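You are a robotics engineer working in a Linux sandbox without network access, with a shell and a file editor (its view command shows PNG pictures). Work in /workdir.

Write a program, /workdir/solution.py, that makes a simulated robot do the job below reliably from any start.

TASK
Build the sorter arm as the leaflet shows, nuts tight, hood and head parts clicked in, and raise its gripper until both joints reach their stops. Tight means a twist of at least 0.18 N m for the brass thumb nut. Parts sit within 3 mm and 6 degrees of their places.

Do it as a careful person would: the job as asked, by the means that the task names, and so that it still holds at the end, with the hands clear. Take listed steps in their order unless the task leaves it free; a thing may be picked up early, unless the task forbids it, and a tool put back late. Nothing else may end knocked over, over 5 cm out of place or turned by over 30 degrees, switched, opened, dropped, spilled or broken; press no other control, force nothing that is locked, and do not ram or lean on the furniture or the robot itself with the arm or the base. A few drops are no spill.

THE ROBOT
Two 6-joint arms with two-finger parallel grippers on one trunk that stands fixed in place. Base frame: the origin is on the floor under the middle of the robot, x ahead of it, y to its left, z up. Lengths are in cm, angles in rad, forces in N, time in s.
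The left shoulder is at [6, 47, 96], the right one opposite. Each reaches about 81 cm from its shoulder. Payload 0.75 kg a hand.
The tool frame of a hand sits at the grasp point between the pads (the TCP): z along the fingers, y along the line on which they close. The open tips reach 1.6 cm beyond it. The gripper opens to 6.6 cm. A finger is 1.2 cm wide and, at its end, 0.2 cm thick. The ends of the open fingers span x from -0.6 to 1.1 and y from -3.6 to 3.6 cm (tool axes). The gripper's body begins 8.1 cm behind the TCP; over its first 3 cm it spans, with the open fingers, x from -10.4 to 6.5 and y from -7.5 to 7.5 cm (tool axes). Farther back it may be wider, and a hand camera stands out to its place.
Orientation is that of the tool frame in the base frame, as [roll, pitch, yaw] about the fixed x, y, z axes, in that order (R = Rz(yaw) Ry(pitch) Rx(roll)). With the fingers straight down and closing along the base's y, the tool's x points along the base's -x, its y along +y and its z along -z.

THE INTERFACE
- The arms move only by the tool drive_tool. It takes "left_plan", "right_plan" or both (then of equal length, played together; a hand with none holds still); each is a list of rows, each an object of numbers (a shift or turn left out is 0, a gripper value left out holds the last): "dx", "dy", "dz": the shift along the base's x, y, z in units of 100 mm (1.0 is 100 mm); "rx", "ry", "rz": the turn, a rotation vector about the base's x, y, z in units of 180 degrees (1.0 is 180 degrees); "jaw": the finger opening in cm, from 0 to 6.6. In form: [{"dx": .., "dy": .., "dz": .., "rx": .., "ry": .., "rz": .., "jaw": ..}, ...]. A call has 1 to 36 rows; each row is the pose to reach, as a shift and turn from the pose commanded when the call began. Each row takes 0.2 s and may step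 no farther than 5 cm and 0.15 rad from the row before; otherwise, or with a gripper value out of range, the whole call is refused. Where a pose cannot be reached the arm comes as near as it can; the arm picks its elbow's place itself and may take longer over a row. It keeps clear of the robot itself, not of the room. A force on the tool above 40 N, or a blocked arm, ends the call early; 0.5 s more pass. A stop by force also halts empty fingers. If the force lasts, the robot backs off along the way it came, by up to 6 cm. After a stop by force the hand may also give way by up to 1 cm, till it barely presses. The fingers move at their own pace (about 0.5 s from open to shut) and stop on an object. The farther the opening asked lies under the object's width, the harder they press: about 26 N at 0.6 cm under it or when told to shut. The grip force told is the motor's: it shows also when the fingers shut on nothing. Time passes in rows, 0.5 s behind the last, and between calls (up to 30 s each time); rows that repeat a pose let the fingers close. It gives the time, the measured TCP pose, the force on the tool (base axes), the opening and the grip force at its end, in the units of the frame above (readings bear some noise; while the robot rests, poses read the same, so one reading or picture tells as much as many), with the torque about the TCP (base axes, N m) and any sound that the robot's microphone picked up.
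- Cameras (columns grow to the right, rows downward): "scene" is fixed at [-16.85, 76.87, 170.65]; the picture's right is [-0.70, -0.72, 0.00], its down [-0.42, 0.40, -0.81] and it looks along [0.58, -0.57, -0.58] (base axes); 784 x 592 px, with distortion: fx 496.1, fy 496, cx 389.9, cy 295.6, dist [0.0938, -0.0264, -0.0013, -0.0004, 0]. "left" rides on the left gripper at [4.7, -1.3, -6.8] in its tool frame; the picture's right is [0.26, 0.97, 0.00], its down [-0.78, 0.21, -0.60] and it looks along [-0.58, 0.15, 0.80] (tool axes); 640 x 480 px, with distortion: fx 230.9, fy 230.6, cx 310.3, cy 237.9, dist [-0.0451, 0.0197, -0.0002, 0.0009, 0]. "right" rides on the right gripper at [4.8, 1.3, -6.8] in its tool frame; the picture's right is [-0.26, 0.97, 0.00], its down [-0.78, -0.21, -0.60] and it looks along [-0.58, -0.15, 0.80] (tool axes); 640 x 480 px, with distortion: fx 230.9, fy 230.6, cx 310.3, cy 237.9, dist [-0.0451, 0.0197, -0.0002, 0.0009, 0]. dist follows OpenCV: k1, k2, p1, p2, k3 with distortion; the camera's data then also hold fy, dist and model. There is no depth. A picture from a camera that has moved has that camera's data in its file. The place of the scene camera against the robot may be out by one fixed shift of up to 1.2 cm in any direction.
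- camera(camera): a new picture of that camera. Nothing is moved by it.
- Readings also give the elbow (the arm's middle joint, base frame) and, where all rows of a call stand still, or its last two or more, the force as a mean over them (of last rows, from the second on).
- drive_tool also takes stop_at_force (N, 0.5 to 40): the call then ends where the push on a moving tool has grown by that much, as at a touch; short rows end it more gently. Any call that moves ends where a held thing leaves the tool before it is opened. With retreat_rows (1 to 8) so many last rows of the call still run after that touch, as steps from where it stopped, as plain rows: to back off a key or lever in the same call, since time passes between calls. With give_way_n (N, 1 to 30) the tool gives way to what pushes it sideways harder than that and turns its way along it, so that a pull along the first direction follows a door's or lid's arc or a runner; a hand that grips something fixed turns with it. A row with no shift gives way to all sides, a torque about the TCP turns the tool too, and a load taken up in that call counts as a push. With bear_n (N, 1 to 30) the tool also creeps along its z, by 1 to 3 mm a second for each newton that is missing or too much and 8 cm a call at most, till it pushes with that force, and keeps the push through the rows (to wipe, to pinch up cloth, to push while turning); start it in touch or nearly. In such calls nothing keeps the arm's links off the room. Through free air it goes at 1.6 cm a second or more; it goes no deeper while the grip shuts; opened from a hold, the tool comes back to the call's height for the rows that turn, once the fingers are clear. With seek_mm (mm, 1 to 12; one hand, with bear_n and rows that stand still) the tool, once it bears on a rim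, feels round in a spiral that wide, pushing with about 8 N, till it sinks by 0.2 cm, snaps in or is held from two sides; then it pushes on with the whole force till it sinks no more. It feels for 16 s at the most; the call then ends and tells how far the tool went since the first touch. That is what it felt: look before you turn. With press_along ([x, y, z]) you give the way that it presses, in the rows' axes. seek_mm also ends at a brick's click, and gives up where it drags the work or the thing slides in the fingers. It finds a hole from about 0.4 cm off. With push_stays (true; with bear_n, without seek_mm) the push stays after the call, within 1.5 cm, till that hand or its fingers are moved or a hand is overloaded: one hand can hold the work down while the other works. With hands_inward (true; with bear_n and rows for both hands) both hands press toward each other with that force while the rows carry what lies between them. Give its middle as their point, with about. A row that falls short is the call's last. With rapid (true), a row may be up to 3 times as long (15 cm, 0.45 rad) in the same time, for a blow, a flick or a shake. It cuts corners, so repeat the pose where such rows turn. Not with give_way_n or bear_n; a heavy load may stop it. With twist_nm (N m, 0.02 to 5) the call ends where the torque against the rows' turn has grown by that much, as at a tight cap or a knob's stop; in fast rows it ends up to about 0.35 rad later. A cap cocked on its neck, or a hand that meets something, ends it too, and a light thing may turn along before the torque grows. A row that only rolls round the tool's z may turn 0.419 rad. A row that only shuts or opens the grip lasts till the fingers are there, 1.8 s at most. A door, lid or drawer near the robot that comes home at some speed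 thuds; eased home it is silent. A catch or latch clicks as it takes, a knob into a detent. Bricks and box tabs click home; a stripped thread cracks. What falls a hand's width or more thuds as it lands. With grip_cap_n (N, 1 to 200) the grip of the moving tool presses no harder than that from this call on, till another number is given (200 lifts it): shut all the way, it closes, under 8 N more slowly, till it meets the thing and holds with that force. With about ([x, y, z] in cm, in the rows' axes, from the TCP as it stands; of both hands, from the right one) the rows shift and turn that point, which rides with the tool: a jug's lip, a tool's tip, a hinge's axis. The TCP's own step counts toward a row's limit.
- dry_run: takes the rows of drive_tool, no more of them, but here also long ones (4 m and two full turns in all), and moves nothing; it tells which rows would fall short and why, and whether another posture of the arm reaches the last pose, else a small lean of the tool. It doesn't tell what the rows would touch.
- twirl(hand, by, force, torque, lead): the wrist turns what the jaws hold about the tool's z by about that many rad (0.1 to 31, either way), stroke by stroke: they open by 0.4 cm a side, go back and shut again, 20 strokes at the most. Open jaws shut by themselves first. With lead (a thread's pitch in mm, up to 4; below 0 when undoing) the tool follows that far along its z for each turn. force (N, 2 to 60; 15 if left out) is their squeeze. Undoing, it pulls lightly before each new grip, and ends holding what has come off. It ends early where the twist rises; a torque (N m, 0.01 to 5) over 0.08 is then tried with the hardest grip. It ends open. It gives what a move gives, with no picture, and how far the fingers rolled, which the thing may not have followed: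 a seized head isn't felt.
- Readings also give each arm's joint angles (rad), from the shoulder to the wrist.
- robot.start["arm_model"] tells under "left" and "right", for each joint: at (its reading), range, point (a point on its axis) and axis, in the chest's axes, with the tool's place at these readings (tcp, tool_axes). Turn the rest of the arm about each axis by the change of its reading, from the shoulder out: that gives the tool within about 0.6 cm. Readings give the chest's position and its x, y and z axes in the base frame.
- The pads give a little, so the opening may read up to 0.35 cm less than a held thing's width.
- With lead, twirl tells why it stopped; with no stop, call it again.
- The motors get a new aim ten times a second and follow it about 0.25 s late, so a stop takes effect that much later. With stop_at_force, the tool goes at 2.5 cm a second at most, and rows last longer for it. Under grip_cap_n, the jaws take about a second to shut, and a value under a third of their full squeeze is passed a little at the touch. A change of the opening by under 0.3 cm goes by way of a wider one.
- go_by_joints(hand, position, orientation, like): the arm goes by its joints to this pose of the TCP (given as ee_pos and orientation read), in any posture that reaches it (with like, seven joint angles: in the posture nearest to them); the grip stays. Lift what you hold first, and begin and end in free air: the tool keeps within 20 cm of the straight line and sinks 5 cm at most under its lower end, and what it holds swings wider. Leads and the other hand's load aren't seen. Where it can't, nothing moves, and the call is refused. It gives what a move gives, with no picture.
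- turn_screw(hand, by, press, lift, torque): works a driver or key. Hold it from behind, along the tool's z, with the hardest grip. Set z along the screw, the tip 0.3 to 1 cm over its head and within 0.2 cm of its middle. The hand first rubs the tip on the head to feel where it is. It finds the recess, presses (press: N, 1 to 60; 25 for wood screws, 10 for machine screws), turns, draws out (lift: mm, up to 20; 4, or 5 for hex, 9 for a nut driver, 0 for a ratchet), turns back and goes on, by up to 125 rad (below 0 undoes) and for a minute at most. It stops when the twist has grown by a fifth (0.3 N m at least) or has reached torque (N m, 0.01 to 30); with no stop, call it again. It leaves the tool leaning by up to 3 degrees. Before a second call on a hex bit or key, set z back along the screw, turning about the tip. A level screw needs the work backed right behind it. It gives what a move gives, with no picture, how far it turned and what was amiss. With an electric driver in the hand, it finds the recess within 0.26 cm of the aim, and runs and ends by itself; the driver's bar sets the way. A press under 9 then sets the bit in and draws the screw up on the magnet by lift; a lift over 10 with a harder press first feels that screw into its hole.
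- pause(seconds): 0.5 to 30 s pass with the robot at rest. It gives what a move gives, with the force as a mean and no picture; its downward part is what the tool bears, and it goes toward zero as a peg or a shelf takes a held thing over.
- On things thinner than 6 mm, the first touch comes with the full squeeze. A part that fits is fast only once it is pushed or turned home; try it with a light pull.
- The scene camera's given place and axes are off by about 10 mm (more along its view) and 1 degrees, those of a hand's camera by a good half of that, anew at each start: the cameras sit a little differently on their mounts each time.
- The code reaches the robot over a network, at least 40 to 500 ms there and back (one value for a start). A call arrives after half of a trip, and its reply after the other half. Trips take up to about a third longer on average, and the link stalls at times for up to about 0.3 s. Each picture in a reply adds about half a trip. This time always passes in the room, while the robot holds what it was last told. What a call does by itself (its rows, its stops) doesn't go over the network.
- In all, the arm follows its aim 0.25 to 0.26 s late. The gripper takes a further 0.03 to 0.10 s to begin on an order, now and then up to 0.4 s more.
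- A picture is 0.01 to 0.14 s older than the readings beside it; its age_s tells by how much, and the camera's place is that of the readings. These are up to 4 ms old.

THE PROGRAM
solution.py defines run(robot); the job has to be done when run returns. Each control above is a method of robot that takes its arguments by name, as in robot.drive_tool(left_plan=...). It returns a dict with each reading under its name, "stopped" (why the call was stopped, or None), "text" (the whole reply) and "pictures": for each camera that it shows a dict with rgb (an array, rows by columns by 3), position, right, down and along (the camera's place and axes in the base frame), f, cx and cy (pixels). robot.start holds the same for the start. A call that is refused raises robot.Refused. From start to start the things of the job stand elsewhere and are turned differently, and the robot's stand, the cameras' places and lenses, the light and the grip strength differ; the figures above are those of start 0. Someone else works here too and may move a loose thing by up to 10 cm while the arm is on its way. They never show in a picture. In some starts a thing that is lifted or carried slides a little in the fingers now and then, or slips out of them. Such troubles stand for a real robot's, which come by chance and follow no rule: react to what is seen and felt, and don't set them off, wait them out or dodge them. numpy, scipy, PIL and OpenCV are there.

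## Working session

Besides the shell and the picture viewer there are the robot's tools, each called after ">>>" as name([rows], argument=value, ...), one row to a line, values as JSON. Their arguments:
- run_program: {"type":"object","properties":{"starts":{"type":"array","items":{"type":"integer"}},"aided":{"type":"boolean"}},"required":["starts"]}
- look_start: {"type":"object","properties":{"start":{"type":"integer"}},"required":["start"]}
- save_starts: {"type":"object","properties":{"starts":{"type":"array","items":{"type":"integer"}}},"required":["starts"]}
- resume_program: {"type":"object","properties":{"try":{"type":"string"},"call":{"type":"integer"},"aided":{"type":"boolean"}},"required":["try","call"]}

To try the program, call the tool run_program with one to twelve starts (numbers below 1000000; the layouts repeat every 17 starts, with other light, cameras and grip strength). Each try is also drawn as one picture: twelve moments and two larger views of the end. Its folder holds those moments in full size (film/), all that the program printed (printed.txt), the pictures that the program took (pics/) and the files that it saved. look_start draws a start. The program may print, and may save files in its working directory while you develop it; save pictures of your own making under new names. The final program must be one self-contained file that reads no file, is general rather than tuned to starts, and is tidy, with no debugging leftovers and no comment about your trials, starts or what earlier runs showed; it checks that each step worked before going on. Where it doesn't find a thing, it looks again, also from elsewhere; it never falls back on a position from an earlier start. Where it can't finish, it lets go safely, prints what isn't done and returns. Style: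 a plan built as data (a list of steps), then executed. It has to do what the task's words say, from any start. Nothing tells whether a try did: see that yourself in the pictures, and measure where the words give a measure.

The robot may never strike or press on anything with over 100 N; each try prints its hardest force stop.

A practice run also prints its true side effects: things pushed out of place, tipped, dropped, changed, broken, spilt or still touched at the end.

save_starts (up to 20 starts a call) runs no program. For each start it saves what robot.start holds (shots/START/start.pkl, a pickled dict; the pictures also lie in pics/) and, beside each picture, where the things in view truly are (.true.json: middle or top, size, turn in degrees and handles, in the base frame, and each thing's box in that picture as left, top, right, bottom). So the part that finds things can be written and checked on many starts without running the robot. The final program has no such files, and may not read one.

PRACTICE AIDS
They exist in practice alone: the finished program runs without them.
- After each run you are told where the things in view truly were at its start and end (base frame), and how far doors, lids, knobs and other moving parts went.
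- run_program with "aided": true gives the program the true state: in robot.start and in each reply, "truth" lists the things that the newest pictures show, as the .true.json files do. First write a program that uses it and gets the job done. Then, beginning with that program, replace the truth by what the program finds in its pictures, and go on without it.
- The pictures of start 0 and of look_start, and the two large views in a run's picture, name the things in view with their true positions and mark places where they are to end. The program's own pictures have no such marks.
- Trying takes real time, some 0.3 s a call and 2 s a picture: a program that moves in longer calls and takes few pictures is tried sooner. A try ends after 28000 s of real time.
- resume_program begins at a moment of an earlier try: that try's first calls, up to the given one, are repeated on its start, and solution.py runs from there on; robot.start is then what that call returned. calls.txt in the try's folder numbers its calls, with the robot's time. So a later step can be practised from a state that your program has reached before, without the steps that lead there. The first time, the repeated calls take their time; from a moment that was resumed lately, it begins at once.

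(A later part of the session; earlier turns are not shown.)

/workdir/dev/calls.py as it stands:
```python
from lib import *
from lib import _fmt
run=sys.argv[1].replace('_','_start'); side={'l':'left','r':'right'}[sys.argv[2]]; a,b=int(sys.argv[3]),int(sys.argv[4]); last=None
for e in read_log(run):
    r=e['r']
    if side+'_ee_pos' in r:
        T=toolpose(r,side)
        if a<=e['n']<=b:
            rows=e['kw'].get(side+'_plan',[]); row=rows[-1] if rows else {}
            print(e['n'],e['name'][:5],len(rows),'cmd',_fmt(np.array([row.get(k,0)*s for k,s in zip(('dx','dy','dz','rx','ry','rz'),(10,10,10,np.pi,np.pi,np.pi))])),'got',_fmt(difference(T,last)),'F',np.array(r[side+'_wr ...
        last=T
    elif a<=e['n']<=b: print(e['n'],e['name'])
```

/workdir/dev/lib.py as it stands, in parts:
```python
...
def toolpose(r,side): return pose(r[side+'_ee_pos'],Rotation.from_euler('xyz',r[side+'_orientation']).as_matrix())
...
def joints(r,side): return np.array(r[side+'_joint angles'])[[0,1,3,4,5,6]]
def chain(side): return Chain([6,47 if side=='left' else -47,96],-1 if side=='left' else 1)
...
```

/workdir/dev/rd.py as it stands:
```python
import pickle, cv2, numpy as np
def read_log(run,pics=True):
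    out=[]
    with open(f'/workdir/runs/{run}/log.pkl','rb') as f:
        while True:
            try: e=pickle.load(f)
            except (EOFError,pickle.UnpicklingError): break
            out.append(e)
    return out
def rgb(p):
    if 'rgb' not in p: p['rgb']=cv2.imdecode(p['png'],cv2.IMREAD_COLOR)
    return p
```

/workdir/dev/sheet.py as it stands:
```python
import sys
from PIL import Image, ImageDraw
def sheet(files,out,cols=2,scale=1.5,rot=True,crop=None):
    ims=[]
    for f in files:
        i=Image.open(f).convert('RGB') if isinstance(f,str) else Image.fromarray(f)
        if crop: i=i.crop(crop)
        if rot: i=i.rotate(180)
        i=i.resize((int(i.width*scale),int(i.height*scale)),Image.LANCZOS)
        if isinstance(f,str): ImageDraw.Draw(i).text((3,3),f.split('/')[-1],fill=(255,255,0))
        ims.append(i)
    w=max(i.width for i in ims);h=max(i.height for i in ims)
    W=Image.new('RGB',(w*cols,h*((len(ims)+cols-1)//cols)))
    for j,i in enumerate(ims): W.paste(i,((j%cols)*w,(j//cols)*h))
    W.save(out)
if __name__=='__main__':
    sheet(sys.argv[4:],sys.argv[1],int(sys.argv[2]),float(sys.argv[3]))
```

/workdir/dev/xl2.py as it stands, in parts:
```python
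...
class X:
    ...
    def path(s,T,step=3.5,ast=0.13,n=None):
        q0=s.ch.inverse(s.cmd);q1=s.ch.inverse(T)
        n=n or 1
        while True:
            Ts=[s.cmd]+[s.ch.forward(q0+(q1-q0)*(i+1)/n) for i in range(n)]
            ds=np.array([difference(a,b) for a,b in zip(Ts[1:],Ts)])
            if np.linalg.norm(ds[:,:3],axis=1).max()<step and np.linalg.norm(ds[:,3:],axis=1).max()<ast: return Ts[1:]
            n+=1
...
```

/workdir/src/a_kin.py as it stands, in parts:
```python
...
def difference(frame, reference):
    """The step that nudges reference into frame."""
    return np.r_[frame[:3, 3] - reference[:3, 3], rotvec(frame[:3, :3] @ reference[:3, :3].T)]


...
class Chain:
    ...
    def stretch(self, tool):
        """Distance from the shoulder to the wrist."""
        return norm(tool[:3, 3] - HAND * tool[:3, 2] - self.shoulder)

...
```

```bash
cd /workdir; for r in runs/024_start*; do echo -n "$r "; grep "  roll " $r/notes.txt | awk '{ if ($6<0.09) {s+=$6; q+=$6*$6; n++} } END { if (n) printf "n %d mean %.3f sd %.3f", n, s/n, sqrt(q/n-s*s/n/n)}'; echo -n "  grip "; python - <<E
import sys; sys.path.insert(0,'dev')
from rd import read_log
L=read_log('$(basename $r)')
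print(max(max(e['r'].get('left_gripper_force',0),e['r'].get('right_gripper_force',0)) for e in L))
E
done; grep -v "head pan" runs/024_start113/notes.txt | sed -n '/spin/,$p' | head -90 | cut -c1-140
```

```text
runs/024_start108 n 35 mean 0.034 sd 0.023  grip 34.1
runs/024_start109 n 43 mean 0.033 sd 0.026  grip 33.9
runs/024_start110 n 35 mean 0.027 sd 0.028  grip 28.0
runs/024_start111 n 34 mean 0.025 sd 0.028  grip 34.1
runs/024_start112 n 88 mean 0.021 sd 0.034  grip 23.0
runs/024_start113 n 21 mean 0.031 sd 0.025  grip 33.9
runs/024_start114   grip 25.2
runs/024_start115 n 34 mean 0.023 sd 0.022  grip 33.7
runs/024_start116   grip 33.7
runs/024_start136 n 37 mean 0.033 sd 0.025  grip 32.8
runs/024_start141 n 38 mean 0.032 sd 0.026  grip 33.7
runs/024_start151   grip 26.7
236 spin left 10.00
238  done 0.73 [-0.6 -0.3 4.1|0.0 -0.0 -0.1] T[0.0 -1.2 5.5|t0 1.0]
241   shut q6 2.20 tw 0.030 gap 2.46 [7.30 -4.70 0.40] [-0.90 -0.13 7.62]
245  done 0.68 [-0.6 -0.2 4.2|0.0 -0.1 0.2] T[0.0 -1.2 5.5|t0 1.0]
248   shut q6 2.20 tw 0.010 gap 2.54 [2.20 -1.60 3.90] [0.42 0.15 15.85]
249   roll q6 0.01 tw 0.004 gap 2.42 [-1.90 1.80 0.70] [0.11 0.15 15.67]
250   roll q6 -2.19 tw 0.041 gap 2.54 [1.20 -0.30 2.50] [0.05 -1.74 15.19]
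253  done 0.67 [-0.5 -0.3 4.0|-0.0 -0.1 0.1] T[0.0 -1.2 4.5|t0 -3.0]
257   shut q6 2.20 tw 0.009 gap 2.53 [3.10 -1.70 0.60] [1.47 -0.39 16.83]
258    ! stopped in row 5 (left hand): the torque grew by the amount asked; the commanded pose is now the measured one
259   roll q6 0.89 tw 0.001 gap 0.00 [-3.80 2.40 -0.50] [13.79 -9.65 21.59]
263  done 0.65 [-0.4 0.3 3.3|0.1 0.1 0.1] T[0.0 -0.2 4.5|t0 -4.0]
266   shut q6 2.20 tw -0.008 gap 2.59 [-1.70 0.50 0.30] [0.96 -0.31 15.62]
267   roll q6 0.01 tw 0.035 gap 2.49 [-3.90 2.80 -0.50] [0.12 0.09 14.16]
268   roll q6 -2.20 tw 0.013 gap 2.57 [-1.50 1.50 0.50] [-0.06 -1.07 14.48]
271  done 0.65 [-0.0 0.3 3.7|-0.1 -0.1 0.2] T[0.0 -0.2 4.5|t0 -3.0]
272   shut q6 2.20 tw -0.054 gap 2.59 [-1.70 1.60 0.10] [0.88 0.07 15.01]
273   roll q6 0.01 tw 0.045 gap 2.50 [-4.90 2.80 -0.30] [0.04 0.52 16.21]
274   roll q6 -2.19 tw 0.050 gap 2.55 [1.70 0.40 3.60] [0.26 -1.00 14.97]
277  done 0.68 [-0.1 0.3 2.8|-0.1 -0.0 0.2] T[0.0 -0.2 3.5|t0 -3.0]
280   shut q6 2.20 tw 0.055 gap 2.35 [2.30 -1.80 0.10] [4.56 0.06 19.07]
284  done 0.74 [-0.3 0.2 1.5|-0.0 -0.0 0.2] T[0.0 -0.2 3.5|t0 -2.0]
289   shut q6 2.20 tw -0.025 gap 2.61 [3.30 -2.80 0.50] [0.74 0.30 10.57]
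290   roll q6 0.00 tw 0.042 gap 2.49 [0.50 0.50 0.40] [0.48 0.37 12.69]
291   roll q6 -2.19 tw 0.051 gap 2.53 [-1.60 1.70 -3.40] [-0.18 -1.26 12.43]
294  done 0.66 [-0.0 0.2 1.9|-0.1 -0.0 0.2] T[0.0 -0.2 2.5|t0 -2.0]
299   shut q6 2.20 tw 0.014 gap 2.38 [-1.90 0.40 -0.30] [4.23 -0.03 18.61]
303  done 0.67 [-0.2 0.1 1.2|-0.1 -0.0 0.2] T[0.0 -0.2 2.5|t0 -2.0]
306   shut q6 2.20 tw 0.007 gap 2.57 [2.30 -1.60 -0.50] [0.32 0.30 10.33]
307   roll q6 0.01 tw 0.059 gap 2.43 [2.50 -0.20 2.00] [0.26 0.11 11.36]
308   roll q6 -2.20 tw 0.006 gap 2.55 [3.20 -2.30 2.80] [-0.05 -0.90 11.81]
312  done 0.73 [-0.2 0.1 0.5|-0.0 -0.0 0.3] T[0.0 -0.2 2.5|t0 -3.0]
315   shut q6 2.20 tw -0.011 gap 2.60 [-0.90 1.60 -2.00] [-1.41 -0.21 9.23]
316   roll q6 0.00 tw 0.034 gap 2.53 [-0.70 0.40 -6.60] [0.85 1.28 10.88]
317   roll q6 -2.20 tw 0.021 gap 2.55 [-3.30 2.80 -2.90] [0.56 -1.59 10.30]
320  done 0.59 [0.1 0.0 0.9|-0.1 -0.1 0.3] T[0.0 -0.2 1.5|t0 -4.0]
322   shut q6 2.20 tw 0.004 gap 2.62 [0.40 0.20 0.10] [0.46 0.01 12.25]
323   roll q6 0.00 tw 0.063 gap 2.47 [-5.60 3.30 0.10] [0.12 -0.32 12.34]
324   roll q6 -2.20 tw -0.011 gap 2.53 [-2.00 1.10 -0.30] [0.09 -1.12 11.90]
327  done 0.68 [0.2 0.1 0.4|0.0 -0.1 0.3] T[0.0 -0.2 0.5|t0 -2.0]
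329   shut q6 2.20 tw -0.039 gap 2.54 [1.30 -1.60 -0.30] [1.51 -0.66 14.71]
330    ! stopped in row 4 (left hand): the held thing left the tool; the commanded pose is now the measured one
331   roll q6 1.02 tw -0.008 gap 0.00 [0.40 -0.40 -1.10] [14.41 -10.73 14.18]
335  done 0.64 [-0.1 0.5 -0.6|0.1 0.0 0.3] T[0.0 -0.2 0.5|t0 2.0]
339   tight 2.178 lag 0.007 tw 0.037 2.42 [-2.00 0.40 0.80]
340   tight 2.146 lag 0.006 tw 0.037 2.43 [3.20 -1.90 3.30]
341   tight 2.121 lag 0.010 tw 0.082 2.43 [3.00 -1.90 3.30]
342   tight 2.088 lag 0.008 tw 0.031 2.42 [-4.00 1.60 0.40]
343   tight 2.059 lag 0.009 tw 0.066 2.42 [0.20 -0.40 0.80]
344   tight 2.029 lag 0.009 tw 0.022 2.42 [-0.80 0.50 1.80]
345   tight 1.999 lag 0.009 tw 0.080 2.39 [-1.30 0.70 2.30]
346   tight 1.968 lag 0.008 tw 0.065 2.39 [-1.70 -0.20 2.50]
347   tight 1.938 lag 0.007 tw 0.066 2.39 [-1.00 -0.40 3.00]
348   tight 1.912 lag 0.012 tw 0.068 2.39 [-0.30 -1.40 3.10]
349   tight 1.883 lag 0.012 tw 0.070 2.39 [-1.50 0.10 2.90]
350   tight 1.848 lag 0.008 tw 0.092 2.39 [-3.90 1.20 1.60]
351   tight 1.817 lag 0.007 tw 0.071 2.39 [-3.20 1.10 1.40]
352   tight 1.793 lag 0.012 tw 0.075 2.39 [-2.00 0.50 1.60]
353   tight 1.759 lag 0.009 tw 0.041 2.39 [-7.60 4.20 -0.70]
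354   tight 1.732 lag 0.011 tw 0.033 2.38 [-7.70 3.90 0.10]
355   tight 1.700 lag 0.010 tw 0.030 2.38 [-6.40 3.70 0.80]
356   tight 1.675 lag 0.014 tw 0.080 2.37 [-8.10 3.60 1.00]
359   shut q6 1.68 tw -0.003 gap 0.00 [2.70 -3.60 0.80] [12.41 -6.53 19.40]
363  done 0.68 [-0.3 0.6 -0.6|0.0 0.1 0.4] T[0.0 -0.2 0.5|t0 4.0]
366   shut q6 2.20 tw -0.044 gap 2.56 [2.60 -1.70 -0.30] [-0.19 0.01 10.38]
367   roll q6 0.01 tw 0.038 gap 2.45 [-7.80 3.30 -0.50] [0.65 0.85 12.02]
368   roll q6 -2.20 tw 0.026 gap 2.53 [0.30 0.40 -3.10] [0.45 -1.79 11.14]
371  done 0.69 [-0.2 0.4 -0.9|-0.1 0.0 0.5] T[0.0 -0.2 0.5|t0 -4.0]
375   shut q6 2.20 tw -0.023 gap 2.57 [1.70 -1.70 0.90] [0.88 -0.23 13.96]
376   roll q6 0.01 tw 0.072 gap 2.50 [-0.60 1.30 1.50] [0.18 0.28 13.58]
377    ! stopped in row 7 (left hand): the torque grew by the amount asked; the commanded pose is now the measured one
378   roll q6 -1.66 tw 0.068 gap 2.30 [-3.90 2.50 2.20] [3.54 -4.12 17.11]
382  done 0.71 [-0.0 0.4 -1.8|-0.1 -0.0 0.6] T[0.0 -0.2 -0.5|t0 4.0]
387   tight 2.185 lag 0.014 tw 0.055 2.41 [3.80 -1.80 1.40]
388    ! stopped in row 5 (left hand): the held thing left the tool; the commanded pose is now the measured one
392   shut q6 2.15 tw 0.013 gap 0.00 [0.80 -0.20 0.10] [8.62 0.19 31.72]
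396  done 0.74 [0.3 1.1 -1.7|-0.2 0.0 0.6] T[0.8 -1.6 -0.5|t0 4.0]
401   shut q6 2.20 tw -0.005 gap 2.58 [6.80 -4.60 0.80] [0.50 0.78 11.40]
402    ! stopped in row 5 (left hand): the torque grew by the amount asked; the commanded pose is now the measured one
403   roll q6 1.02 tw 0.006 gap 0.00 [-1.80 0.50 -1.10] [9.22 -8.35 14.74]
407  done 0.59 [0.9 4.7 -1.1|-0.2 0.1 0.7] T[0.8 1.4 -0.5|t0 0.0]
411   tight 2.178 lag 0.011 tw 0.051 2.41 [7.20 -3.40 1.30]
412   tight 2.157 lag 0.020 tw 0.073 2.41 [7.20 -3.90 3.20]
413    ! stopped in row 5 (left hand): the held thing left the tool; the commanded pose is now the measured one
417   shut q6 2.12 tw 0.036 gap 0.01 [-2.60 0.40 -1.40] [1.84 1.15 24.17]
421  done 0.76 [1.6 7.4 -1.2|-0.2 0.1 0.7] T[0.5 -0.0 -0.5|t0 0.0]
421 TROUBLE thumb nut 1 tight the thumb nut is not seen on its stud
421 MARK 9 trouble
425  in seat? 0.94 [2.3 8.0 -0.1|-0.2 0.1 -0.0] T[0.5 -0.0 -0.5|t0 0.0]
425 thumb nut left -120/-10 3.16 
```

```bash
cd /workdir/dev; python calls.py 024_113 l 236 312 | cut -c1-175
```

```text
236 drive 5 cmd [0.5 0.5 42.5|-0.3 -1.1 0.2] got [0.8 0.5 33.5|0.0 -0.4 -0.4] F [ 0.2  0.2 -1.8] g 3.15  
237 drive 23 cmd [0.3 -4.4 -7.7|-13.9 21.3 112.4] got [2.7 -1.5 -4.7|-9.3 18.3 113.9] F [ 8.3 -3.5 -0.2] g 3.45  
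238 camera
239 drive 5 cmd [-3.5 0.4 -42.3|1.0 1.8 -0.1] got [-2.4 -1.1 -22.8|0.2 0.5 0.1] F [-1.6  0.7  0.4] g 3.45  
240 go_by 0 cmd [0.0 0.0 0.0|0.0 0.0 0.0] got [-0.6 -0.1 -1.9|-0.0 0.2 -0.4] F [ 0.6  0.1 -1.5] g 3.45 {'hand': 'left', 'position': [58.34426137999031, 15.00832342149499, 89.8
241 drive 3 cmd [0.0 0.0 0.0|0.0 0.0 0.0] got [-0.2 0.6 -4.0|0.0 0.0 0.0] F [ 7.3 -4.7  0.4] g 2.46 {'grip_cap_n': 10} 
242 drive 3 cmd [0.0 0.0 0.0|0.0 0.0 0.0] got [0.0 0.0 0.3|0.0 0.0 0.0] F [ 5.2 -3.6 -1.5] g 3.48 {'grip_cap_n': 200} 
243 drive 2 cmd [-0.2 2.0 3.6|0.4 1.1 -0.1] got [-0.6 0.3 12.2|0.1 0.4 -0.0] F [-3.5  2.4 -0.1] g 3.48  
244 drive 3 cmd [0.0 0.0 0.0|-0.0 0.0 0.0] got [0.1 0.0 0.3|0.0 0.0 0.0] F [-3.6  2.2 -1.6] g 3.48  
245 camera
246 drive 6 cmd [-2.1 -2.0 -13.5|0.2 -0.3 0.1] got [-0.1 -0.4 -6.9|-0.0 -0.5 0.1] F [-5.9  3.8 -0.6] g 3.48  
247 go_by 0 cmd [0.0 0.0 0.0|0.0 0.0 0.0] got [0.2 -1.2 0.3|-0.4 -0.1 0.0] F [ 3.5 -2.7 -0.3] g 3.48 {'hand': 'left', 'position': [58.328283208358634, 14.969823712500315, 90.1
248 drive 3 cmd [0.0 0.0 0.0|0.0 0.0 0.0] got [0.1 0.1 2.3|0.1 -0.2 -0.0] F [ 2.2 -1.6  3.9] g 2.54 {'grip_cap_n': 10} 
249 drive 8 cmd [0.0 0.0 0.0|20.4 -16.2 -123.3] got [-1.0 2.4 -0.5|16.0 -13.1 -124.0] F [-1.9  1.8  0.7] g 2.42 {'twist_nm': 0.1} 
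250 drive 8 cmd [0.0 0.0 0.0|20.4 -16.2 -123.3] got [0.5 -0.3 -0.1|15.5 -13.2 -124.4] F [ 1.2 -0.3  2.5] g 2.54 {'twist_nm': 0.1} 
251 drive 3 cmd [0.0 0.0 0.0|0.0 0.0 0.0] got [1.6 -1.0 0.5|-0.3 -0.6 -0.3] F [ 4.5 -3.1  0. ] g 3.42 {'grip_cap_n': 200} 
252 drive 13 cmd [0.0 0.0 0.0|17.5 -13.9 -105.7] got [0.3 -0.8 1.4|14.4 -12.1 -106.6] F [ 3.4 -1.9 -0.4] g 3.42  
253 camera
254 drive 4 cmd [-1.5 0.6 -12.6|0.6 1.0 0.3] got [-0.6 1.0 -3.7|0.1 0.1 0.6] F [2.3 0.1 0. ] g 3.42  
255 drive 7 cmd [-0.4 -0.6 0.1|0.1 0.1 -0.1] got [-0.6 -0.3 -0.3|0.1 0.4 -0.2] F [-6.   3.1 -0.8] g 3.42  
256 go_by 0 cmd [0.0 0.0 0.0|0.0 0.0 0.0] got [0.9 -0.9 3.3|0.0 -0.3 -0.2] F [-3.7  1.7 -1.2] g 3.42 {'hand': 'left', 'position': [58.294016950344954, 14.834402036739204, 90.1
257 drive 3 cmd [0.0 0.0 0.0|0.0 0.0 0.0] got [-1.5 -1.5 0.1|-0.1 0.2 -0.1] F [ 3.1 -1.7  0.6] g 2.53 {'grip_cap_n': 10} 
258 drive 8 cmd [0.0 0.0 0.0|20.3 -16.0 -123.4] got [-11.9 -11.3 -1.1|8.7 -7.3 -75.7] F [ 1.1 -0.5 -0.5] g 1.35 {'twist_nm': 0.1} stopped in row 5 (left hand): the torque grew
259 go_by 0 cmd [0.0 0.0 0.0|0.0 0.0 0.0] got [1.6 0.1 5.7|-0.2 -0.2 0.3] F [-3.8  2.4 -0.5] g 0.0 {'hand': 'left', 'position': [57.0546915848918, 13.553789349868305, 90.29133
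260 drive 3 cmd [0.0 0.0 0.0|0.0 0.0 0.0] got [0.1 -0.1 0.2|0.0 0.0 0.0] F [ 1.5 -1.4  0.1] g 3.5 {'grip_cap_n': 200} 
261 drive 4 cmd [0.8 0.5 15.6|0.2 0.5 0.4] got [0.5 -1.1 19.1|-0.3 -0.3 -0.3] F [-5.2  2.5 -1.6] g 3.5  
262 drive 6 cmd [0.0 0.0 0.0|-9.6 9.7 73.8] got [0.4 -0.5 1.9|-8.4 9.1 73.9] F [ 2.  -1.1  1.4] g 3.5  
263 camera
264 drive 5 cmd [12.5 15.4 -30.4|0.8 -0.6 1.8] got [11.2 15.2 -30.0|0.7 -0.5 2.1] F [ 2.3 -1.7  0.5] g 3.5  
265 go_by 0 cmd [0.0 0.0 0.0|0.0 0.0 0.0] got [1.4 -0.3 5.7|0.0 -0.5 0.1] F [-2.9  1.8 -1.1] g 3.5 {'hand': 'left', 'position': [58.46686279282232, 14.87579750028841, 90.07615
266 drive 3 cmd [0.0 0.0 0.0|0.0 0.0 0.0] got [-1.4 -1.3 -2.7|-0.1 0.1 -0.1] F [-1.7  0.5  0.3] g 2.59 {'grip_cap_n': 10} 
267 drive 8 cmd [0.0 0.0 0.0|20.4 -15.7 -123.4] got [-0.6 2.9 -1.8|16.3 -12.7 -123.9] F [-3.9  2.8 -0.5] g 2.49 {'twist_nm': 0.1} 
268 drive 8 cmd [0.0 0.0 0.0|20.4 -15.7 -123.4] got [1.2 -0.2 0.7|15.9 -12.7 -124.7] F [-1.5  1.5  0.5] g 2.57 {'twist_nm': 0.1} 
269 drive 3 cmd [0.0 0.0 0.0|0.0 0.0 0.0] got [0.3 -1.8 -1.4|-0.2 -0.3 -0.2] F [ 2.9 -1.3  0. ] g 3.55 {'grip_cap_n': 200} 
270 drive 13 cmd [0.0 0.0 0.0|17.4 -13.5 -105.7] got [-0.8 -0.5 2.0|14.1 -11.4 -106.7] F [ 0.6  0.5 -0.6] g 3.55  
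271 camera
272 drive 3 cmd [0.0 0.0 0.0|0.0 0.0 0.0] got [-0.3 -0.3 0.1|0.0 0.0 0.0] F [-1.7  1.6  0.1] g 2.59 {'grip_cap_n': 10} 
273 drive 8 cmd [0.0 0.0 0.0|20.4 -15.7 -123.4] got [-0.5 2.9 0.9|15.8 -12.7 -123.6] F [-4.9  2.8 -0.3] g 2.5 {'twist_nm': 0.1} 
274 drive 8 cmd [0.0 0.0 0.0|20.4 -15.7 -123.4] got [0.8 -0.6 -0.9|15.5 -12.9 -124.6] F [1.7 0.4 3.6] g 2.55 {'twist_nm': 0.1} 
275 drive 3 cmd [0.0 0.0 0.0|0.0 0.0 0.0] got [1.2 -0.7 -0.7|-0.2 -0.4 -0.1] F [-1.  -1.  -0.5] g 3.54 {'grip_cap_n': 200} 
276 drive 14 cmd [0.0 0.0 0.0|17.4 -13.5 -105.6] got [0.5 -1.1 6.7|14.4 -11.7 -106.7] F [-5.4  2.8 -0.3] g 3.54  
277 camera
278 drive 6 cmd [-1.8 0.9 -12.3|0.6 1.0 0.0] got [-1.6 0.8 -8.7|0.1 0.3 -0.0] F [-3.1  1.4  0. ] g 3.54  
279 go_by 0 cmd [0.0 0.0 0.0|0.0 0.0 0.0] got [0.7 -0.6 5.5|-0.1 -0.1 0.0] F [-3.6  2.2 -1.1] g 3.54 {'hand': 'left', 'position': [58.44764519648034, 14.854665835094668, 90.11
280 drive 3 cmd [0.0 0.0 0.0|0.0 0.0 0.0] got [-0.8 -4.3 1.3|-0.4 -0.4 -0.1] F [ 2.3 -1.8  0.1] g 2.35 {'grip_cap_n': 10} 
281 drive 3 cmd [0.0 0.0 0.0|0.0 0.0 0.0] got [0.3 2.2 -1.2|0.1 0.2 0.3] F [ 5.3 -2.8  0. ] g 3.46 {'grip_cap_n': 200} 
282 drive 4 cmd [0.4 -2.4 35.0|-0.9 -1.4 -0.2] got [0.7 0.0 23.4|-0.1 -0.3 0.0] F [ 0.4 -0.2 -1.4] g 3.46  
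283 drive 3 cmd [0.0 0.0 0.0|0.0 -0.0 -0.1] got [0.2 -0.5 1.3|-0.0 -0.1 -0.1] F [-0.2 -0.1 -1. ] g 3.46  
284 camera
285 drive 6 cmd [-2.0 3.2 -50.3|1.5 2.5 0.3] got [-1.5 0.4 -28.0|0.2 0.7 0.1] F [ 0.3 -0.3  0.8] g 3.46  
286 drive 7 cmd [0.3 1.0 -1.0|0.1 0.0 0.0] got [-0.2 1.0 -1.4|0.3 0.3 -0.0] F [0.5 0.  1.5] g 3.46  
287 drive 7 cmd [0.4 0.5 -0.4|-0.0 -0.1 0.0] got [0.0 1.1 -3.2|0.2 -0.1 -0.1] F [-4.9  4.6 -0.2] g 3.46  
288 go_by 0 cmd [0.0 0.0 0.0|0.0 0.0 0.0] got [1.4 -1.0 6.0|-0.3 -0.3 0.0] F [-2.9  2.5 -1.3] g 3.46 {'hand': 'left', 'position': [58.53990506484505, 14.994531387599618, 89.78
289 drive 3 cmd [0.0 0.0 0.0|0.0 0.0 0.0] got [-0.3 0.4 -5.5|-0.1 0.1 -0.1] F [ 3.3 -2.8  0.5] g 2.61 {'grip_cap_n': 10} 
290 drive 8 cmd [0.0 0.0 0.0|20.2 -15.8 -123.4] got [-0.9 2.3 1.8|16.0 -13.0 -123.9] F [0.5 0.5 0.4] g 2.49 {'twist_nm': 0.1} 
291 drive 8 cmd [0.0 0.0 0.0|20.2 -15.8 -123.4] got [0.7 0.3 0.1|15.4 -13.1 -124.0] F [-1.6  1.7 -3.4] g 2.53 {'twist_nm': 0.1} 
292 drive 3 cmd [0.0 0.0 0.0|0.0 0.0 0.0] got [0.2 0.2 0.2|0.1 -0.2 -0.2] F [ 0.2  0.2 -0.5] g 3.54 {'grip_cap_n': 200} 
293 drive 13 cmd [0.0 0.0 0.0|17.3 -13.5 -105.7] got [1.0 -0.8 1.3|13.9 -11.6 -106.7] F [ 4.4 -2.7  0.7] g 3.54  
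294 camera
295 drive 6 cmd [-1.9 1.1 -11.7|0.6 1.0 0.1] got [-1.7 0.6 -3.8|0.2 0.4 0.1] F [-6.3  3.1 -0.9] g 3.54  
296 drive 7 cmd [0.1 -0.8 1.3|-0.1 -0.1 -0.0] got [0.4 -0.2 0.1|0.0 -0.2 0.0] F [-4.4  3.1 -1. ] g 3.54  
297 drive 7 cmd [-0.1 -0.7 1.2|-0.1 0.0 -0.0] got [0.2 -1.4 1.9|-0.3 -0.1 0.0] F [ 2.1 -0.8  1.2] g 3.54  
298 go_by 0 cmd [0.0 0.0 0.0|0.0 0.0 0.0] got [0.6 -0.3 5.4|-0.1 -0.0 -0.0] F [-3.1  1.6 -0.9] g 3.54 {'hand': 'left', 'position': [58.483353592882864, 14.844440262939042, 90.
299 drive 3 cmd [0.0 0.0 0.0|0.0 0.0 0.0] got [-1.2 -4.0 1.4|-0.3 -0.4 -0.5] F [-1.9  0.4 -0.3] g 2.38 {'grip_cap_n': 10} 
300 drive 3 cmd [0.0 0.0 0.0|0.0 0.0 0.0] got [0.9 2.2 0.1|0.1 0.2 0.0] F [-2.9  1.1 -1.2] g 3.46 {'grip_cap_n': 200} 
301 drive 4 cmd [-0.2 -1.4 15.7|0.1 0.4 -0.6] got [0.9 -0.6 21.8|-0.1 -0.5 -0.2] F [-6.3  4.5 -0.9] g 3.46  
302 drive 3 cmd [0.0 0.0 0.0|-0.0 0.0 0.2] got [0.0 -0.7 0.6|-0.1 0.3 -0.0] F [-5.3  3.3 -0.1] g 3.46  
303 camera
304 drive 6 cmd [-1.5 3.0 -30.3|0.7 0.7 0.3] got [-2.1 2.6 -29.7|0.8 0.7 0.4] F [-5.   3.9 -0.1] g 3.46  
305 go_by 0 cmd [0.0 0.0 0.0|0.0 0.0 0.0] got [-0.1 -0.7 -0.1|-0.2 0.2 -0.0] F [ 0.1  0.1 -1.4] g 3.46 {'hand': 'left', 'position': [58.481942653140074, 14.909101576458447, 89
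306 drive 3 cmd [0.0 0.0 0.0|0.0 0.0 0.0] got [1.0 1.1 -1.1|-0.1 -0.3 0.0] F [ 2.3 -1.6 -0.5] g 2.57 {'grip_cap_n': 10} 
307 drive 8 cmd [0.0 0.0 0.0|20.1 -16.2 -123.4] got [-1.2 2.1 0.7|15.9 -13.1 -123.8] F [ 2.5 -0.2  2. ] g 2.43 {'twist_nm': 0.1} 
308 drive 8 cmd [0.0 0.0 0.0|20.1 -16.2 -123.4] got [1.3 0.0 0.8|15.5 -13.3 -124.4] F [ 3.2 -2.3  2.8] g 2.55 {'twist_nm': 0.1} 
309 drive 3 cmd [0.0 0.0 0.0|0.0 0.0 0.0] got [1.1 -1.3 6.1|-0.2 -0.3 -0.2] F [-4.   3.6 -1.3] g 3.54 {'grip_cap_n': 200} 
310 drive 4 cmd [0.6 1.0 15.3|0.2 0.6 0.1] got [1.2 -0.6 20.7|-0.2 -0.2 -0.1] F [-6.6  3.8 -1.3] g 3.54  
311 drive 13 cmd [0.0 0.0 0.0|16.2 -13.4 -106.0] got [-1.0 -0.5 -2.7|14.2 -11.9 -106.5] F [-3.9  1.  -0.6] g 3.54  
312 camera
```

```bash
cd /workdir/dev; cat > t30.py <<'E'
from lib import *
rows=[]
for run in sorted(os.path.basename(p) for p in glob.glob('/workdir/runs/02[247]_*')):
    try: L=read_log(run)
    except Exception as e: continue
    last={}; prev=None
    for e in L:
        r=e['r']
        for side in ('left','right'):
            if side+'_ee_pos' not in r: continue
            T=toolpose(r,side); P=e['kw'].get(side+'_plan')
            if side in last:
                kind=None
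                if P and len(P)==3 and abs(P[-1].get('dz',0))<1e-6 and P[-1].get('jaw',0)>3.4 and P[-1].get('jaw',0)<3.6: kind='open'
                elif P and len(P)>8 and abs(P[-1].get('dz',0))<1e-6 and abs(P[-1].get('dx',0))<1e-6 and 'twist_nm' not in e['kw']: kind='back'
                elif e['name']=='go_by_joints' and e['kw']['hand']==side and abs(r[side+'_finger_gap']-3.5)<0.1: kind='relax'
                if kind: rows.append((kind,chain(side).stretch(T),difference(T,last[side])[2]*10,joints(r,side)[2]))
            last[side]=T
for kind in ('open','back','relax'):
    A=np.array([r[1:] for r in rows if r[0]==kind])
    for lo,hi in ((0,45),(45,52),(52,56),(56,57.5),(57.5,58.5),(58.5,59),(59,59.4),(59.4,59.8),(59.8,61)):
        B=A[(A[:,0]>=lo)&(A[:,0]<hi)]
        if len(B): print(kind,lo,hi,len(B),'mean %.1f sd %.1f max %.1f elbow %.2f'%(B[:,1].mean(),B[:,1].std(),abs(B[:,1]).max(),B[:,2].mean()))
E
python t30.py; grep -h spin /workdir/runs/02[24]_*/notes.txt | tr '\n' ';'
```

```text
open 0 45 77 mean 0.1 sd 0.1 max 0.4 elbow 1.84
open 45 52 266 mean 0.1 sd 0.2 max 1.0 elbow 1.55
open 52 56 86 mean 0.3 sd 0.5 max 2.4 elbow 1.11
open 57.5 58.5 48 mean 0.3 sd 1.0 max 3.3 elbow 0.77
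open 58.5 59 65 mean 0.4 sd 1.5 max 4.9 elbow 0.68
open 59 59.4 36 mean 0.1 sd 2.6 max 6.9 elbow 0.63
open 59.4 59.8 12 mean -0.1 sd 4.8 max 13.1 elbow 0.57
open 59.8 61 2 mean 4.2 sd 0.9 max 5.1 elbow 0.49
back 0 45 49 mean 0.3 sd 0.2 max 0.9 elbow 1.85
back 45 52 89 mean 0.6 sd 1.1 max 10.3 elbow 1.49
back 52 56 48 mean 0.8 sd 1.2 max 4.4 elbow 1.12
back 57.5 58.5 28 mean 0.8 sd 1.8 max 7.3 elbow 0.76
back 58.5 59 21 mean 1.2 sd 1.7 max 6.4 elbow 0.69
back 59 59.4 3 mean 5.5 sd 1.3 max 6.7 elbow 0.63
back 59.4 59.8 6 mean 0.3 sd 3.5 max 4.7 elbow 0.57
relax 0 45 32 mean -0.2 sd 0.9 max 5.1 elbow 1.83
relax 45 52 149 mean -0.0 sd 0.5 max 2.3 elbow 1.54
relax 52 56 56 mean 0.2 sd 1.0 max 4.2 elbow 1.11
relax 56 57.5 6 mean 0.6 sd 0.5 max 1.5 elbow 0.90
relax 57.5 58.5 25 mean 0.5 sd 2.4 max 7.4 elbow 0.77
relax 58.5 59 56 mean 2.2 sd 3.3 max 12.1 elbow 0.69
relax 59 59.4 32 mean 2.7 sd 5.0 max 13.5 elbow 0.63
relax 59.4 59.8 6 mean 10.8 sd 6.9 max 19.4 elbow 0.57
relax 59.8 61 2 mean 9.1 sd 9.2 max 18.4 elbow 0.48
236 spin left 0.00;368 spin left 0.00;285 spin left 0.00;397 spin left 0.00;280 spin left 5.00;359 spin left 0.00;469 spin left 0.00;271 spin left 0.00;423 spin left 0.00;305 spin left 0.00;602 spin left 0.00;479 spin left 9.00;718 spin left 10.00;949 spin left 14.00;1093 spin left 15.00;1154 spin left 0.00;240 spin left 0.00;347 spin left 0.00;224 spin left 0.00;497 spin left 0.00;229 spin left 0.00;383 spin left 0.00;285 spin left 0.00;401 spin left 0.00;250 spin left 0.00;653 spin left 0.00;1019 spin left 0.00;1502 spin left 0.00;2053 spin left 0.00;236 spin left 10.00;224 spin left 0.00;324 spin left 0.00;246 spin left 0.00;456 spin left 0.00;251 spin left 7.00;471 spin left 0.00;
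```

```bash
cd /workdir; sed -n 60,143p src/a_kin.py; cat dev/t6.py | head -40
```

```text
    return pose(frame[:3, 3] + by, frame[:3, :3])


def raised(frame, height):
    return shifted(frame, height * UP)


def nudged(frame, step):
    """The frame shifted by step[:3] and turned about its own origin by step[3:] (outer axes)."""
    return pose(frame[:3, 3] + step[:3], rot(step[3:]) @ frame[:3, :3])


def difference(frame, reference):
    """The step that nudges reference into frame."""
    return np.r_[frame[:3, 3] - reference[:3, 3], rotvec(frame[:3, :3] @ reference[:3, :3].T)]


def yaw_of(frame):
    return math.atan2(frame[1, 0], frame[0, 0])


def tilt_of(frame):
    return math.acos(max(-1.0, min(1.0, frame[2, 2])))


def norm(vector):
    return float(np.linalg.norm(vector))


def unit(vectors):
    vectors = np.asarray(vectors, float)
    return vectors / np.maximum(np.linalg.norm(vectors, axis=-1, keepdims=True), 1e-12)


# ---------------------------------------------------------------- arm kinematics

UPPER_ARM, ELBOW_SKEW, FOREARM, HAND = 30.594, 0.1974, 30.0, 20.0
JOINT_LOW = np.array([-3.05, -1.81, 0.04, -3.05, -1.83, -3.05])
JOINT_HIGH = np.array([3.05, 1.22, 2.6, 3.05, 2.19, 3.05])


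class Chain:
    """Waist, shoulder, elbow and a three-joint wrist; the left arm mirrors the right one."""

    def __init__(self, shoulder, sign):
        self.shoulder = np.array(shoulder, float)
        self.sign = sign

    def links(self, q):
        """Tool pose, and a point on each joint's axis and that axis."""
        s = self.sign
        waist = rot_z(s * q[0])
        elbow = self.shoulder + UPPER_ARM * waist @ rot_y(q[1] + ELBOW_SKEW)[:, 2]
        forearm = waist @ rot_y(q[1] + q[2]) @ rot_z(s * q[3])
        wrist = elbow + FOREARM * forearm[:, 2]
        hand = forearm @ rot_y(q[4]) @ rot_z(s * q[5])
        points = np.array([self.shoulder, self.shoulder, elbow, wrist, wrist, wrist])
        axes = np.array([s * waist[:, 2], waist[:, 1], waist[:, 1], s * forearm[:, 2], forearm[:, 1], s * hand[:, 2]])
        return pose(wrist + HAND * hand[:, 2], hand), points, axes

    def forward(self, q):
        return self.links(q)[0]

    def jacobian(self, q):
        tool, points, axes = self.links(q)
        return np.c_[np.cross(axes, tool[:3, 3] - points), axes].T

    def stretch(self, tool):
        """Distance from the shoulder to the wrist."""
        return norm(tool[:3, 3] - HAND * tool[:3, 2] - self.shoulder)

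    def inverse(self, tool, near=None):
        """Joint angles with the elbow up and the wrist bent forward; out of reach the arm points at the place."""
        x, y, z = tool[:3, 3] - HAND * tool[:3, 2] - self.shoulder
        span = min(math.sqrt(x * x + y * y + z * z), UPPER_ARM + FOREARM - 1e-6)
        bend = math.acos(max(-1.0, (span ** 2 - UPPER_ARM ** 2 - FOREARM ** 2) / (2 * UPPER_ARM * FOREARM)))
        lean = math.atan2(math.hypot(x, y), z) - math.atan2(FOREARM * math.sin(bend), UPPER_ARM + FOREARM * math.cos(bend))
        heading = math.atan2(y, x)
        m = (rot_z(heading) @ rot_y(lean + bend)).T @ tool[:3, :3]
        q = np.array([self.sign * heading, lean - ELBOW_SKEW, bend + ELBOW_SKEW, self.sign * math.atan2(m[1, 2], m[0, 2]),
                      math.acos(min(1.0, max(-1.0, m[2, 2]))), self.sign * math.atan2(m[2, 1], -m[2, 0])])
        if near is not None:
            q[[3, 5]] += 2 * math.pi * np.round((near - q)[[3, 5]] / (2 * math.pi))
        return q
from lib import *
class Fake:
    class Refused(Exception): pass
    def __init__(s,start): s.start=start
    def go_by_joints(s,**k): raise s.Refused()
def bench_of(n):
    b=Worker(Fake(pickle.load(open(f'/workdir/shots/{n}/start.pkl','rb')))); T=layout(n)
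    t=[t for t in T if t['name']=='sorter arm base'][0]; b.base.frame=pose([*t['centre'][:2],75.6],rot_z(t['yaw']*DEG))
    b.parts=[Thing(KINDS[k].solid,f,KINDS[k]) for k,f,_ in truth_parts(T)]
    return b
SEATS=[BATTERY_BAY,TURRET_POCKET,*CRADLES,*STRAP_POSTS,*STUDS,BOARD_PINS,HOOD_PAD,*HEAD_POCKETS]
```

```bash
cd /workdir/dev; python - <<'E'
from lib import *
from collections import Counter
C=Counter()
for run in sorted(os.path.basename(p) for p in glob.glob('/workdir/runs/02[2347]_*')):
    try: L=read_log(run)
    except Exception as e: continue
    for e in L:
        r=e['r']
        if e['name']=='camera': C[('camkeys',tuple(sorted(r.keys())))]+=1
        if r.get('heard'): C[(e['name'],str(r['heard'])[:60])]+=1
for k,v in C.items(): print(k,v)
E
grep -v "head pan" ../runs/024_start110/notes.txt | sed -n '/wrist servo left\|wrist servo right/,$p' | head -48 | cut -c1-150; grep MARK ../runs/024_start113/notes.txt | sed -n 12,22p | tr '\n' ';'
```

```text
('camkeys', ('pictures', 'stopped', 'taken', 'text', 'truth')) 4615
('drive_tool', 'snap') 68
('drive_tool', 'pop, pop') 1
('drive_tool', 'pop') 1
('drive_tool', 'thud, thud, thud') 1
749 wrist servo right 180/25 1.88 
754  turn 0.95 0.61 49.63 18.52
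758  at 0.97 [0.8 1.4 -0.1|-0.2 0.5 -0.4]
758  turn 0.97 0.64 60.56 23.69
761  held 0.99 [-0.2 -0.1 0.3|0.0 -0.1 0.4] -0.12
761 MARK 15 held
763   see 0.80 0.92 [2.6 1.8 22.8|0.3 0.1 0.1] T[2.2 0.1 23.0|t0 0.0] F0
765   see 0.73 0.88 [-0.3 -0.3 13.3|-0.2 0.3 -0.2] T[-0.8 -1.8 13.0|t1 -1.0] F1
768   touch 0.74 0.76 [-0.7 0.7 1.3|-0.3 -0.3 -0.3] T[-0.8 -0.8 1.0|t1 0.0] F4
769   push 0.40 [-2.00 -3.30 11.00] [0.7 0.3 0.2|0.1 0.3 -0.2]
770   push 0.80 [-2.20 -4.60 13.10] [0.7 0.4 0.0|0.3 0.2 -0.2]
771   push 1.20 [-4.60 -6.60 14.50] [1.0 1.0 -0.9|0.5 0.1 -0.2]
772   push 1.60 [-7.40 -9.40 13.70] [1.1 1.0 -1.0|0.5 -0.0 -0.2]
773   push 2.00 [-4.20 -6.40 14.90] [1.0 2.7 -3.8|1.0 -0.3 -0.2]
774   push 2.40 [-4.70 -7.40 18.40] [0.9 3.8 -6.5|1.4 -0.5 0.0]
775   push 2.80 [-7.40 -9.90 18.80] [1.0 3.8 -6.7|1.6 -0.5 0.0]
776   push 3.20 [-8.10 -9.40 21.20] [1.0 3.9 -6.8|1.7 -0.6 -0.0]
780  done 0.84 [-0.3 -0.2 1.1|-0.1 0.1 -0.8] T[-0.8 -0.8 1.0|t0 0.0]
780 MARK 16 step
780 press wrist servo right 20.05
784   push 0.40 [-4.40 -4.80 13.40] [-0.0 0.7 3.9|0.2 -0.3 -0.0]
785   push 0.80 [-4.80 -5.90 15.40] [0.0 0.7 3.9|0.5 -0.6 -0.1]
786   push 1.20 [-8.20 -9.70 18.20] [0.2 0.7 3.8|0.5 -0.6 -0.1]
787   push 1.60 [-10.20 -11.00 20.20] [0.3 0.6 3.7|0.8 -0.9 -0.2]
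788   push 2.00 [-12.50 -13.40 25.80] [0.4 0.6 3.6|0.9 -1.0 -0.1]
789   push 2.40 [-15.10 -16.60 29.10] [0.6 0.7 3.5|1.0 -1.2 -0.1]
790 press hood left 19.92
795   push 0.40 [-4.50 4.30 10.80] [-0.1 0.6 2.2|0.0 -0.1 -0.2]
796   push 0.80 [-6.60 6.90 16.80] [0.7 -0.2 1.6|-0.0 -0.4 -0.2]
797   push 1.20 [-7.60 8.40 20.20] [1.9 -1.4 1.8|-0.4 -0.8 -0.3]
798   push 1.60 [-8.20 9.40 23.80] [2.8 -2.8 1.7|-0.7 -1.1 -0.3]
799   push 2.00 [-10.60 12.10 27.80] [3.6 -3.1 1.7|-1.0 -1.4 -0.1]
800   push 2.40 [-11.10 11.90 31.90] [4.5 -4.7 1.7|-1.3 -1.7 -0.2]
801 TROUBLE wrist servo clicked in the wrist servo does not click in
801 MARK 16 trouble
802 press wrist servo right 20.18
809   push 0.40 [-4.70 -4.80 14.00] [1.2 -0.1 4.0|0.4 -0.3 0.2]
810   push 0.80 [-7.30 -8.40 16.60] [1.4 -0.1 3.8|0.4 -0.4 0.1]
811   push 1.20 [-8.90 -9.30 18.50] [1.3 -0.3 3.8|0.7 -0.7 0.1]
812   push 1.60 [-11.20 -13.60 21.10] [1.5 -0.2 3.7|0.8 -0.7 0.1]
813   push 2.00 [-11.50 -13.10 24.70] [1.6 -0.2 3.7|1.0 -1.0 -0.0]
814   push 2.40 [-15.70 -17.10 29.00] [1.7 -0.1 3.6|1.1 -1.0 -0.0]
815 press hood left 19.94
820   push 0.40 [-1.80 2.80 11.10] [1.4 -1.4 1.9|0.0 -0.4 0.1]
821   push 0.80 [-5.80 6.20 16.30] [1.5 -1.5 1.8|0.1 -0.6 -0.0]
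822   push 1.20 [-5.60 7.60 21.20] [2.8 -2.5 1.7|-0.4 -1.0 -0.1]
823   push 1.60 [-6.90 8.40 24.80] [3.8 -3.6 1.5|-0.7 -1.2 0.0]
824   push 2.00 [-9.00 10.60 28.20] [4.7 -4.8 1.5|-0.9 -1.6 -0.1]
182 MARK 7 step;192 MARK 7 held;207 MARK 8 step;217 MARK 8 held;236 MARK 9 step;421 MARK 9 trouble;435 MARK 9 held;437 MARK 9 trouble;439 MARK 9 held;484 MARK 9 trouble;502 MARK 9 held;
```

```bash
cd /workdir; cat runs/026_start110/notes.txt | cut -c1-200 | head -40; tail -32 runs/026_start110/solution.py | cut -c1-200 | head -30; for r in runs/024_start1{08,09,11,15,36,41}; do grep -v "head pan" $r/notes.txt | sed -n '/wrist servo left\|wrist servo right/,$p' | grep -m6 "touch\|done\|snap\|push" | cut -c1-120; echo; done
```

```text
def run(robot):
    side = 'right'
    for k in range(9):
        r = robot.drive_tool(**{side + '_plan': [{'dz': 0.04}] * 2})
        c = robot.camera(camera=side)
        t = [(t['centre'], t.get('now')) for t in c['truth'] if t['name'] in ('wrist servo', 'forearm', 'upper arm')]
        print(k, r[side + '_ee_pos'][2], r[side + '_wrist_force'], t, r.get('heard'))
534    !  heard=snap
535   touch 0.82 0.69 [-0.1 0.2 0.4|0.1 -0.2 -0.4] T[-1.0 1.0 0.0|t0 1.0] F7
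539  done 0.76 [0.4 -0.1 0.3|-0.0 -0.0 0.0] T[-1.0 0.0 0.0|t0 1.0]
556   touch 0.84 0.90 [-0.3 0.5 5.5|-0.1 0.1 -0.2] T[-2.1 1.0 4.0|t0 0.0] F4
561    !  heard=snap
563   touch 0.84 0.91 [-0.1 0.2 0.4|0.3 0.2 0.4] T[-1.1 1.0 0.0|t0 1.0] F12

779   touch 0.80 0.83 [-0.1 -0.1 0.0|0.0 -0.1 -0.2] T[-1.0 -1.0 0.0|t1 0.0] F11
783  done 0.77 [0.1 -0.2 0.5|-0.1 0.5 -0.7] T[0.0 -1.0 1.0|t0 0.0]
801   touch 0.78 0.97 [0.1 -0.3 -0.7|-0.1 0.1 -0.3] T[-1.1 -1.0 0.0|t1 0.0] F13
805  done 1.00 [0.4 -0.5 0.4|0.0 0.2 0.2] T[-0.1 -1.0 1.0|t1 0.0]
836   touch 0.74 0.84 [-1.0 0.3 2.1|0.4 0.4 -0.2] T[-1.3 -1.0 0.0|t0 -1.0] F4
840  done 0.97 [-1.4 0.5 2.6|0.2 -0.1 -0.2] T[-1.3 -1.0 0.0|t0 -1.0]

628    !  heard=snap
629   touch 0.80 0.92 [-0.3 0.0 -0.2|-0.1 0.0 -0.5] T[-1.0 0.0 0.0|t1 0.0] F4
633  done 0.75 [0.0 -0.2 0.1|-0.1 0.4 -0.7] T[0.0 0.0 0.0|t0 0.0]
648    !  heard=snap
650   touch 0.76 0.96 [-0.1 -0.1 -0.6|-0.1 0.5 -0.1] T[-1.1 0.0 0.0|t1 0.0] F14
654  done 1.00 [0.5 -0.6 -0.0|-0.2 0.2 0.7] T[-1.1 0.0 0.0|t0 0.0]

692    !  heard=snap
693   touch 0.82 0.79 [-0.4 0.0 0.1|-0.3 0.7 0.2] T[-0.8 0.2 0.0|t0 1.0] F9
697  done 0.82 [-0.3 -0.0 0.3|-0.1 -0.1 0.2] T[-0.8 0.2 0.0|t0 1.0]
716    !  heard=snap
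717   touch 0.76 1.00 [0.2 -0.1 -0.4|0.1 -0.0 0.3] T[-1.9 -0.3 0.0|t1 0.0] F9
721  done 0.98 [0.6 -0.3 0.0|-0.2 0.2 0.2] T[-0.9 0.7 1.0|t0 0.0]

671    !  heard=snap
673   touch 0.76 0.58 [-0.1 0.8 -0.2|0.6 0.1 -0.5] T[-0.8 -0.8 0.0|t0 0.0] F7
677  done 0.81 [0.7 0.4 0.3|-0.0 0.0 -0.1] T[-0.8 -0.8 0.0|t0 0.0]
696    !  heard=snap
697   touch 0.84 0.96 [0.7 0.4 0.7|0.2 0.1 0.2] T[-0.9 -0.3 0.0|t0 0.0] F8
701  done 0.94 [0.7 0.5 0.2|0.1 -0.0 -0.1] T[-0.9 -0.3 0.0|t0 0.0]

640    !  heard=snap
641   touch 0.80 0.77 [2.0 0.5 0.8|0.8 -4.1 0.3] T[0.2 -0.9 0.0|t0 1.0] F5
645  done 0.75 [-0.1 -0.1 1.1|-0.1 0.0 0.1] T[0.2 -0.9 0.0|t0 1.0]
662   touch 0.82 0.82 [-0.5 0.3 5.8|0.1 0.0 -0.1] T[-0.9 -0.3 6.0|t0 0.0] F5
667    !  heard=snap
669   touch 0.77 0.89 [-0.4 0.2 0.4|0.2 0.5 0.2] T[-0.9 -0.3 0.0|t0 0.0] F11
cat: runs/026_start110/notes.txt: No such file or directory
```

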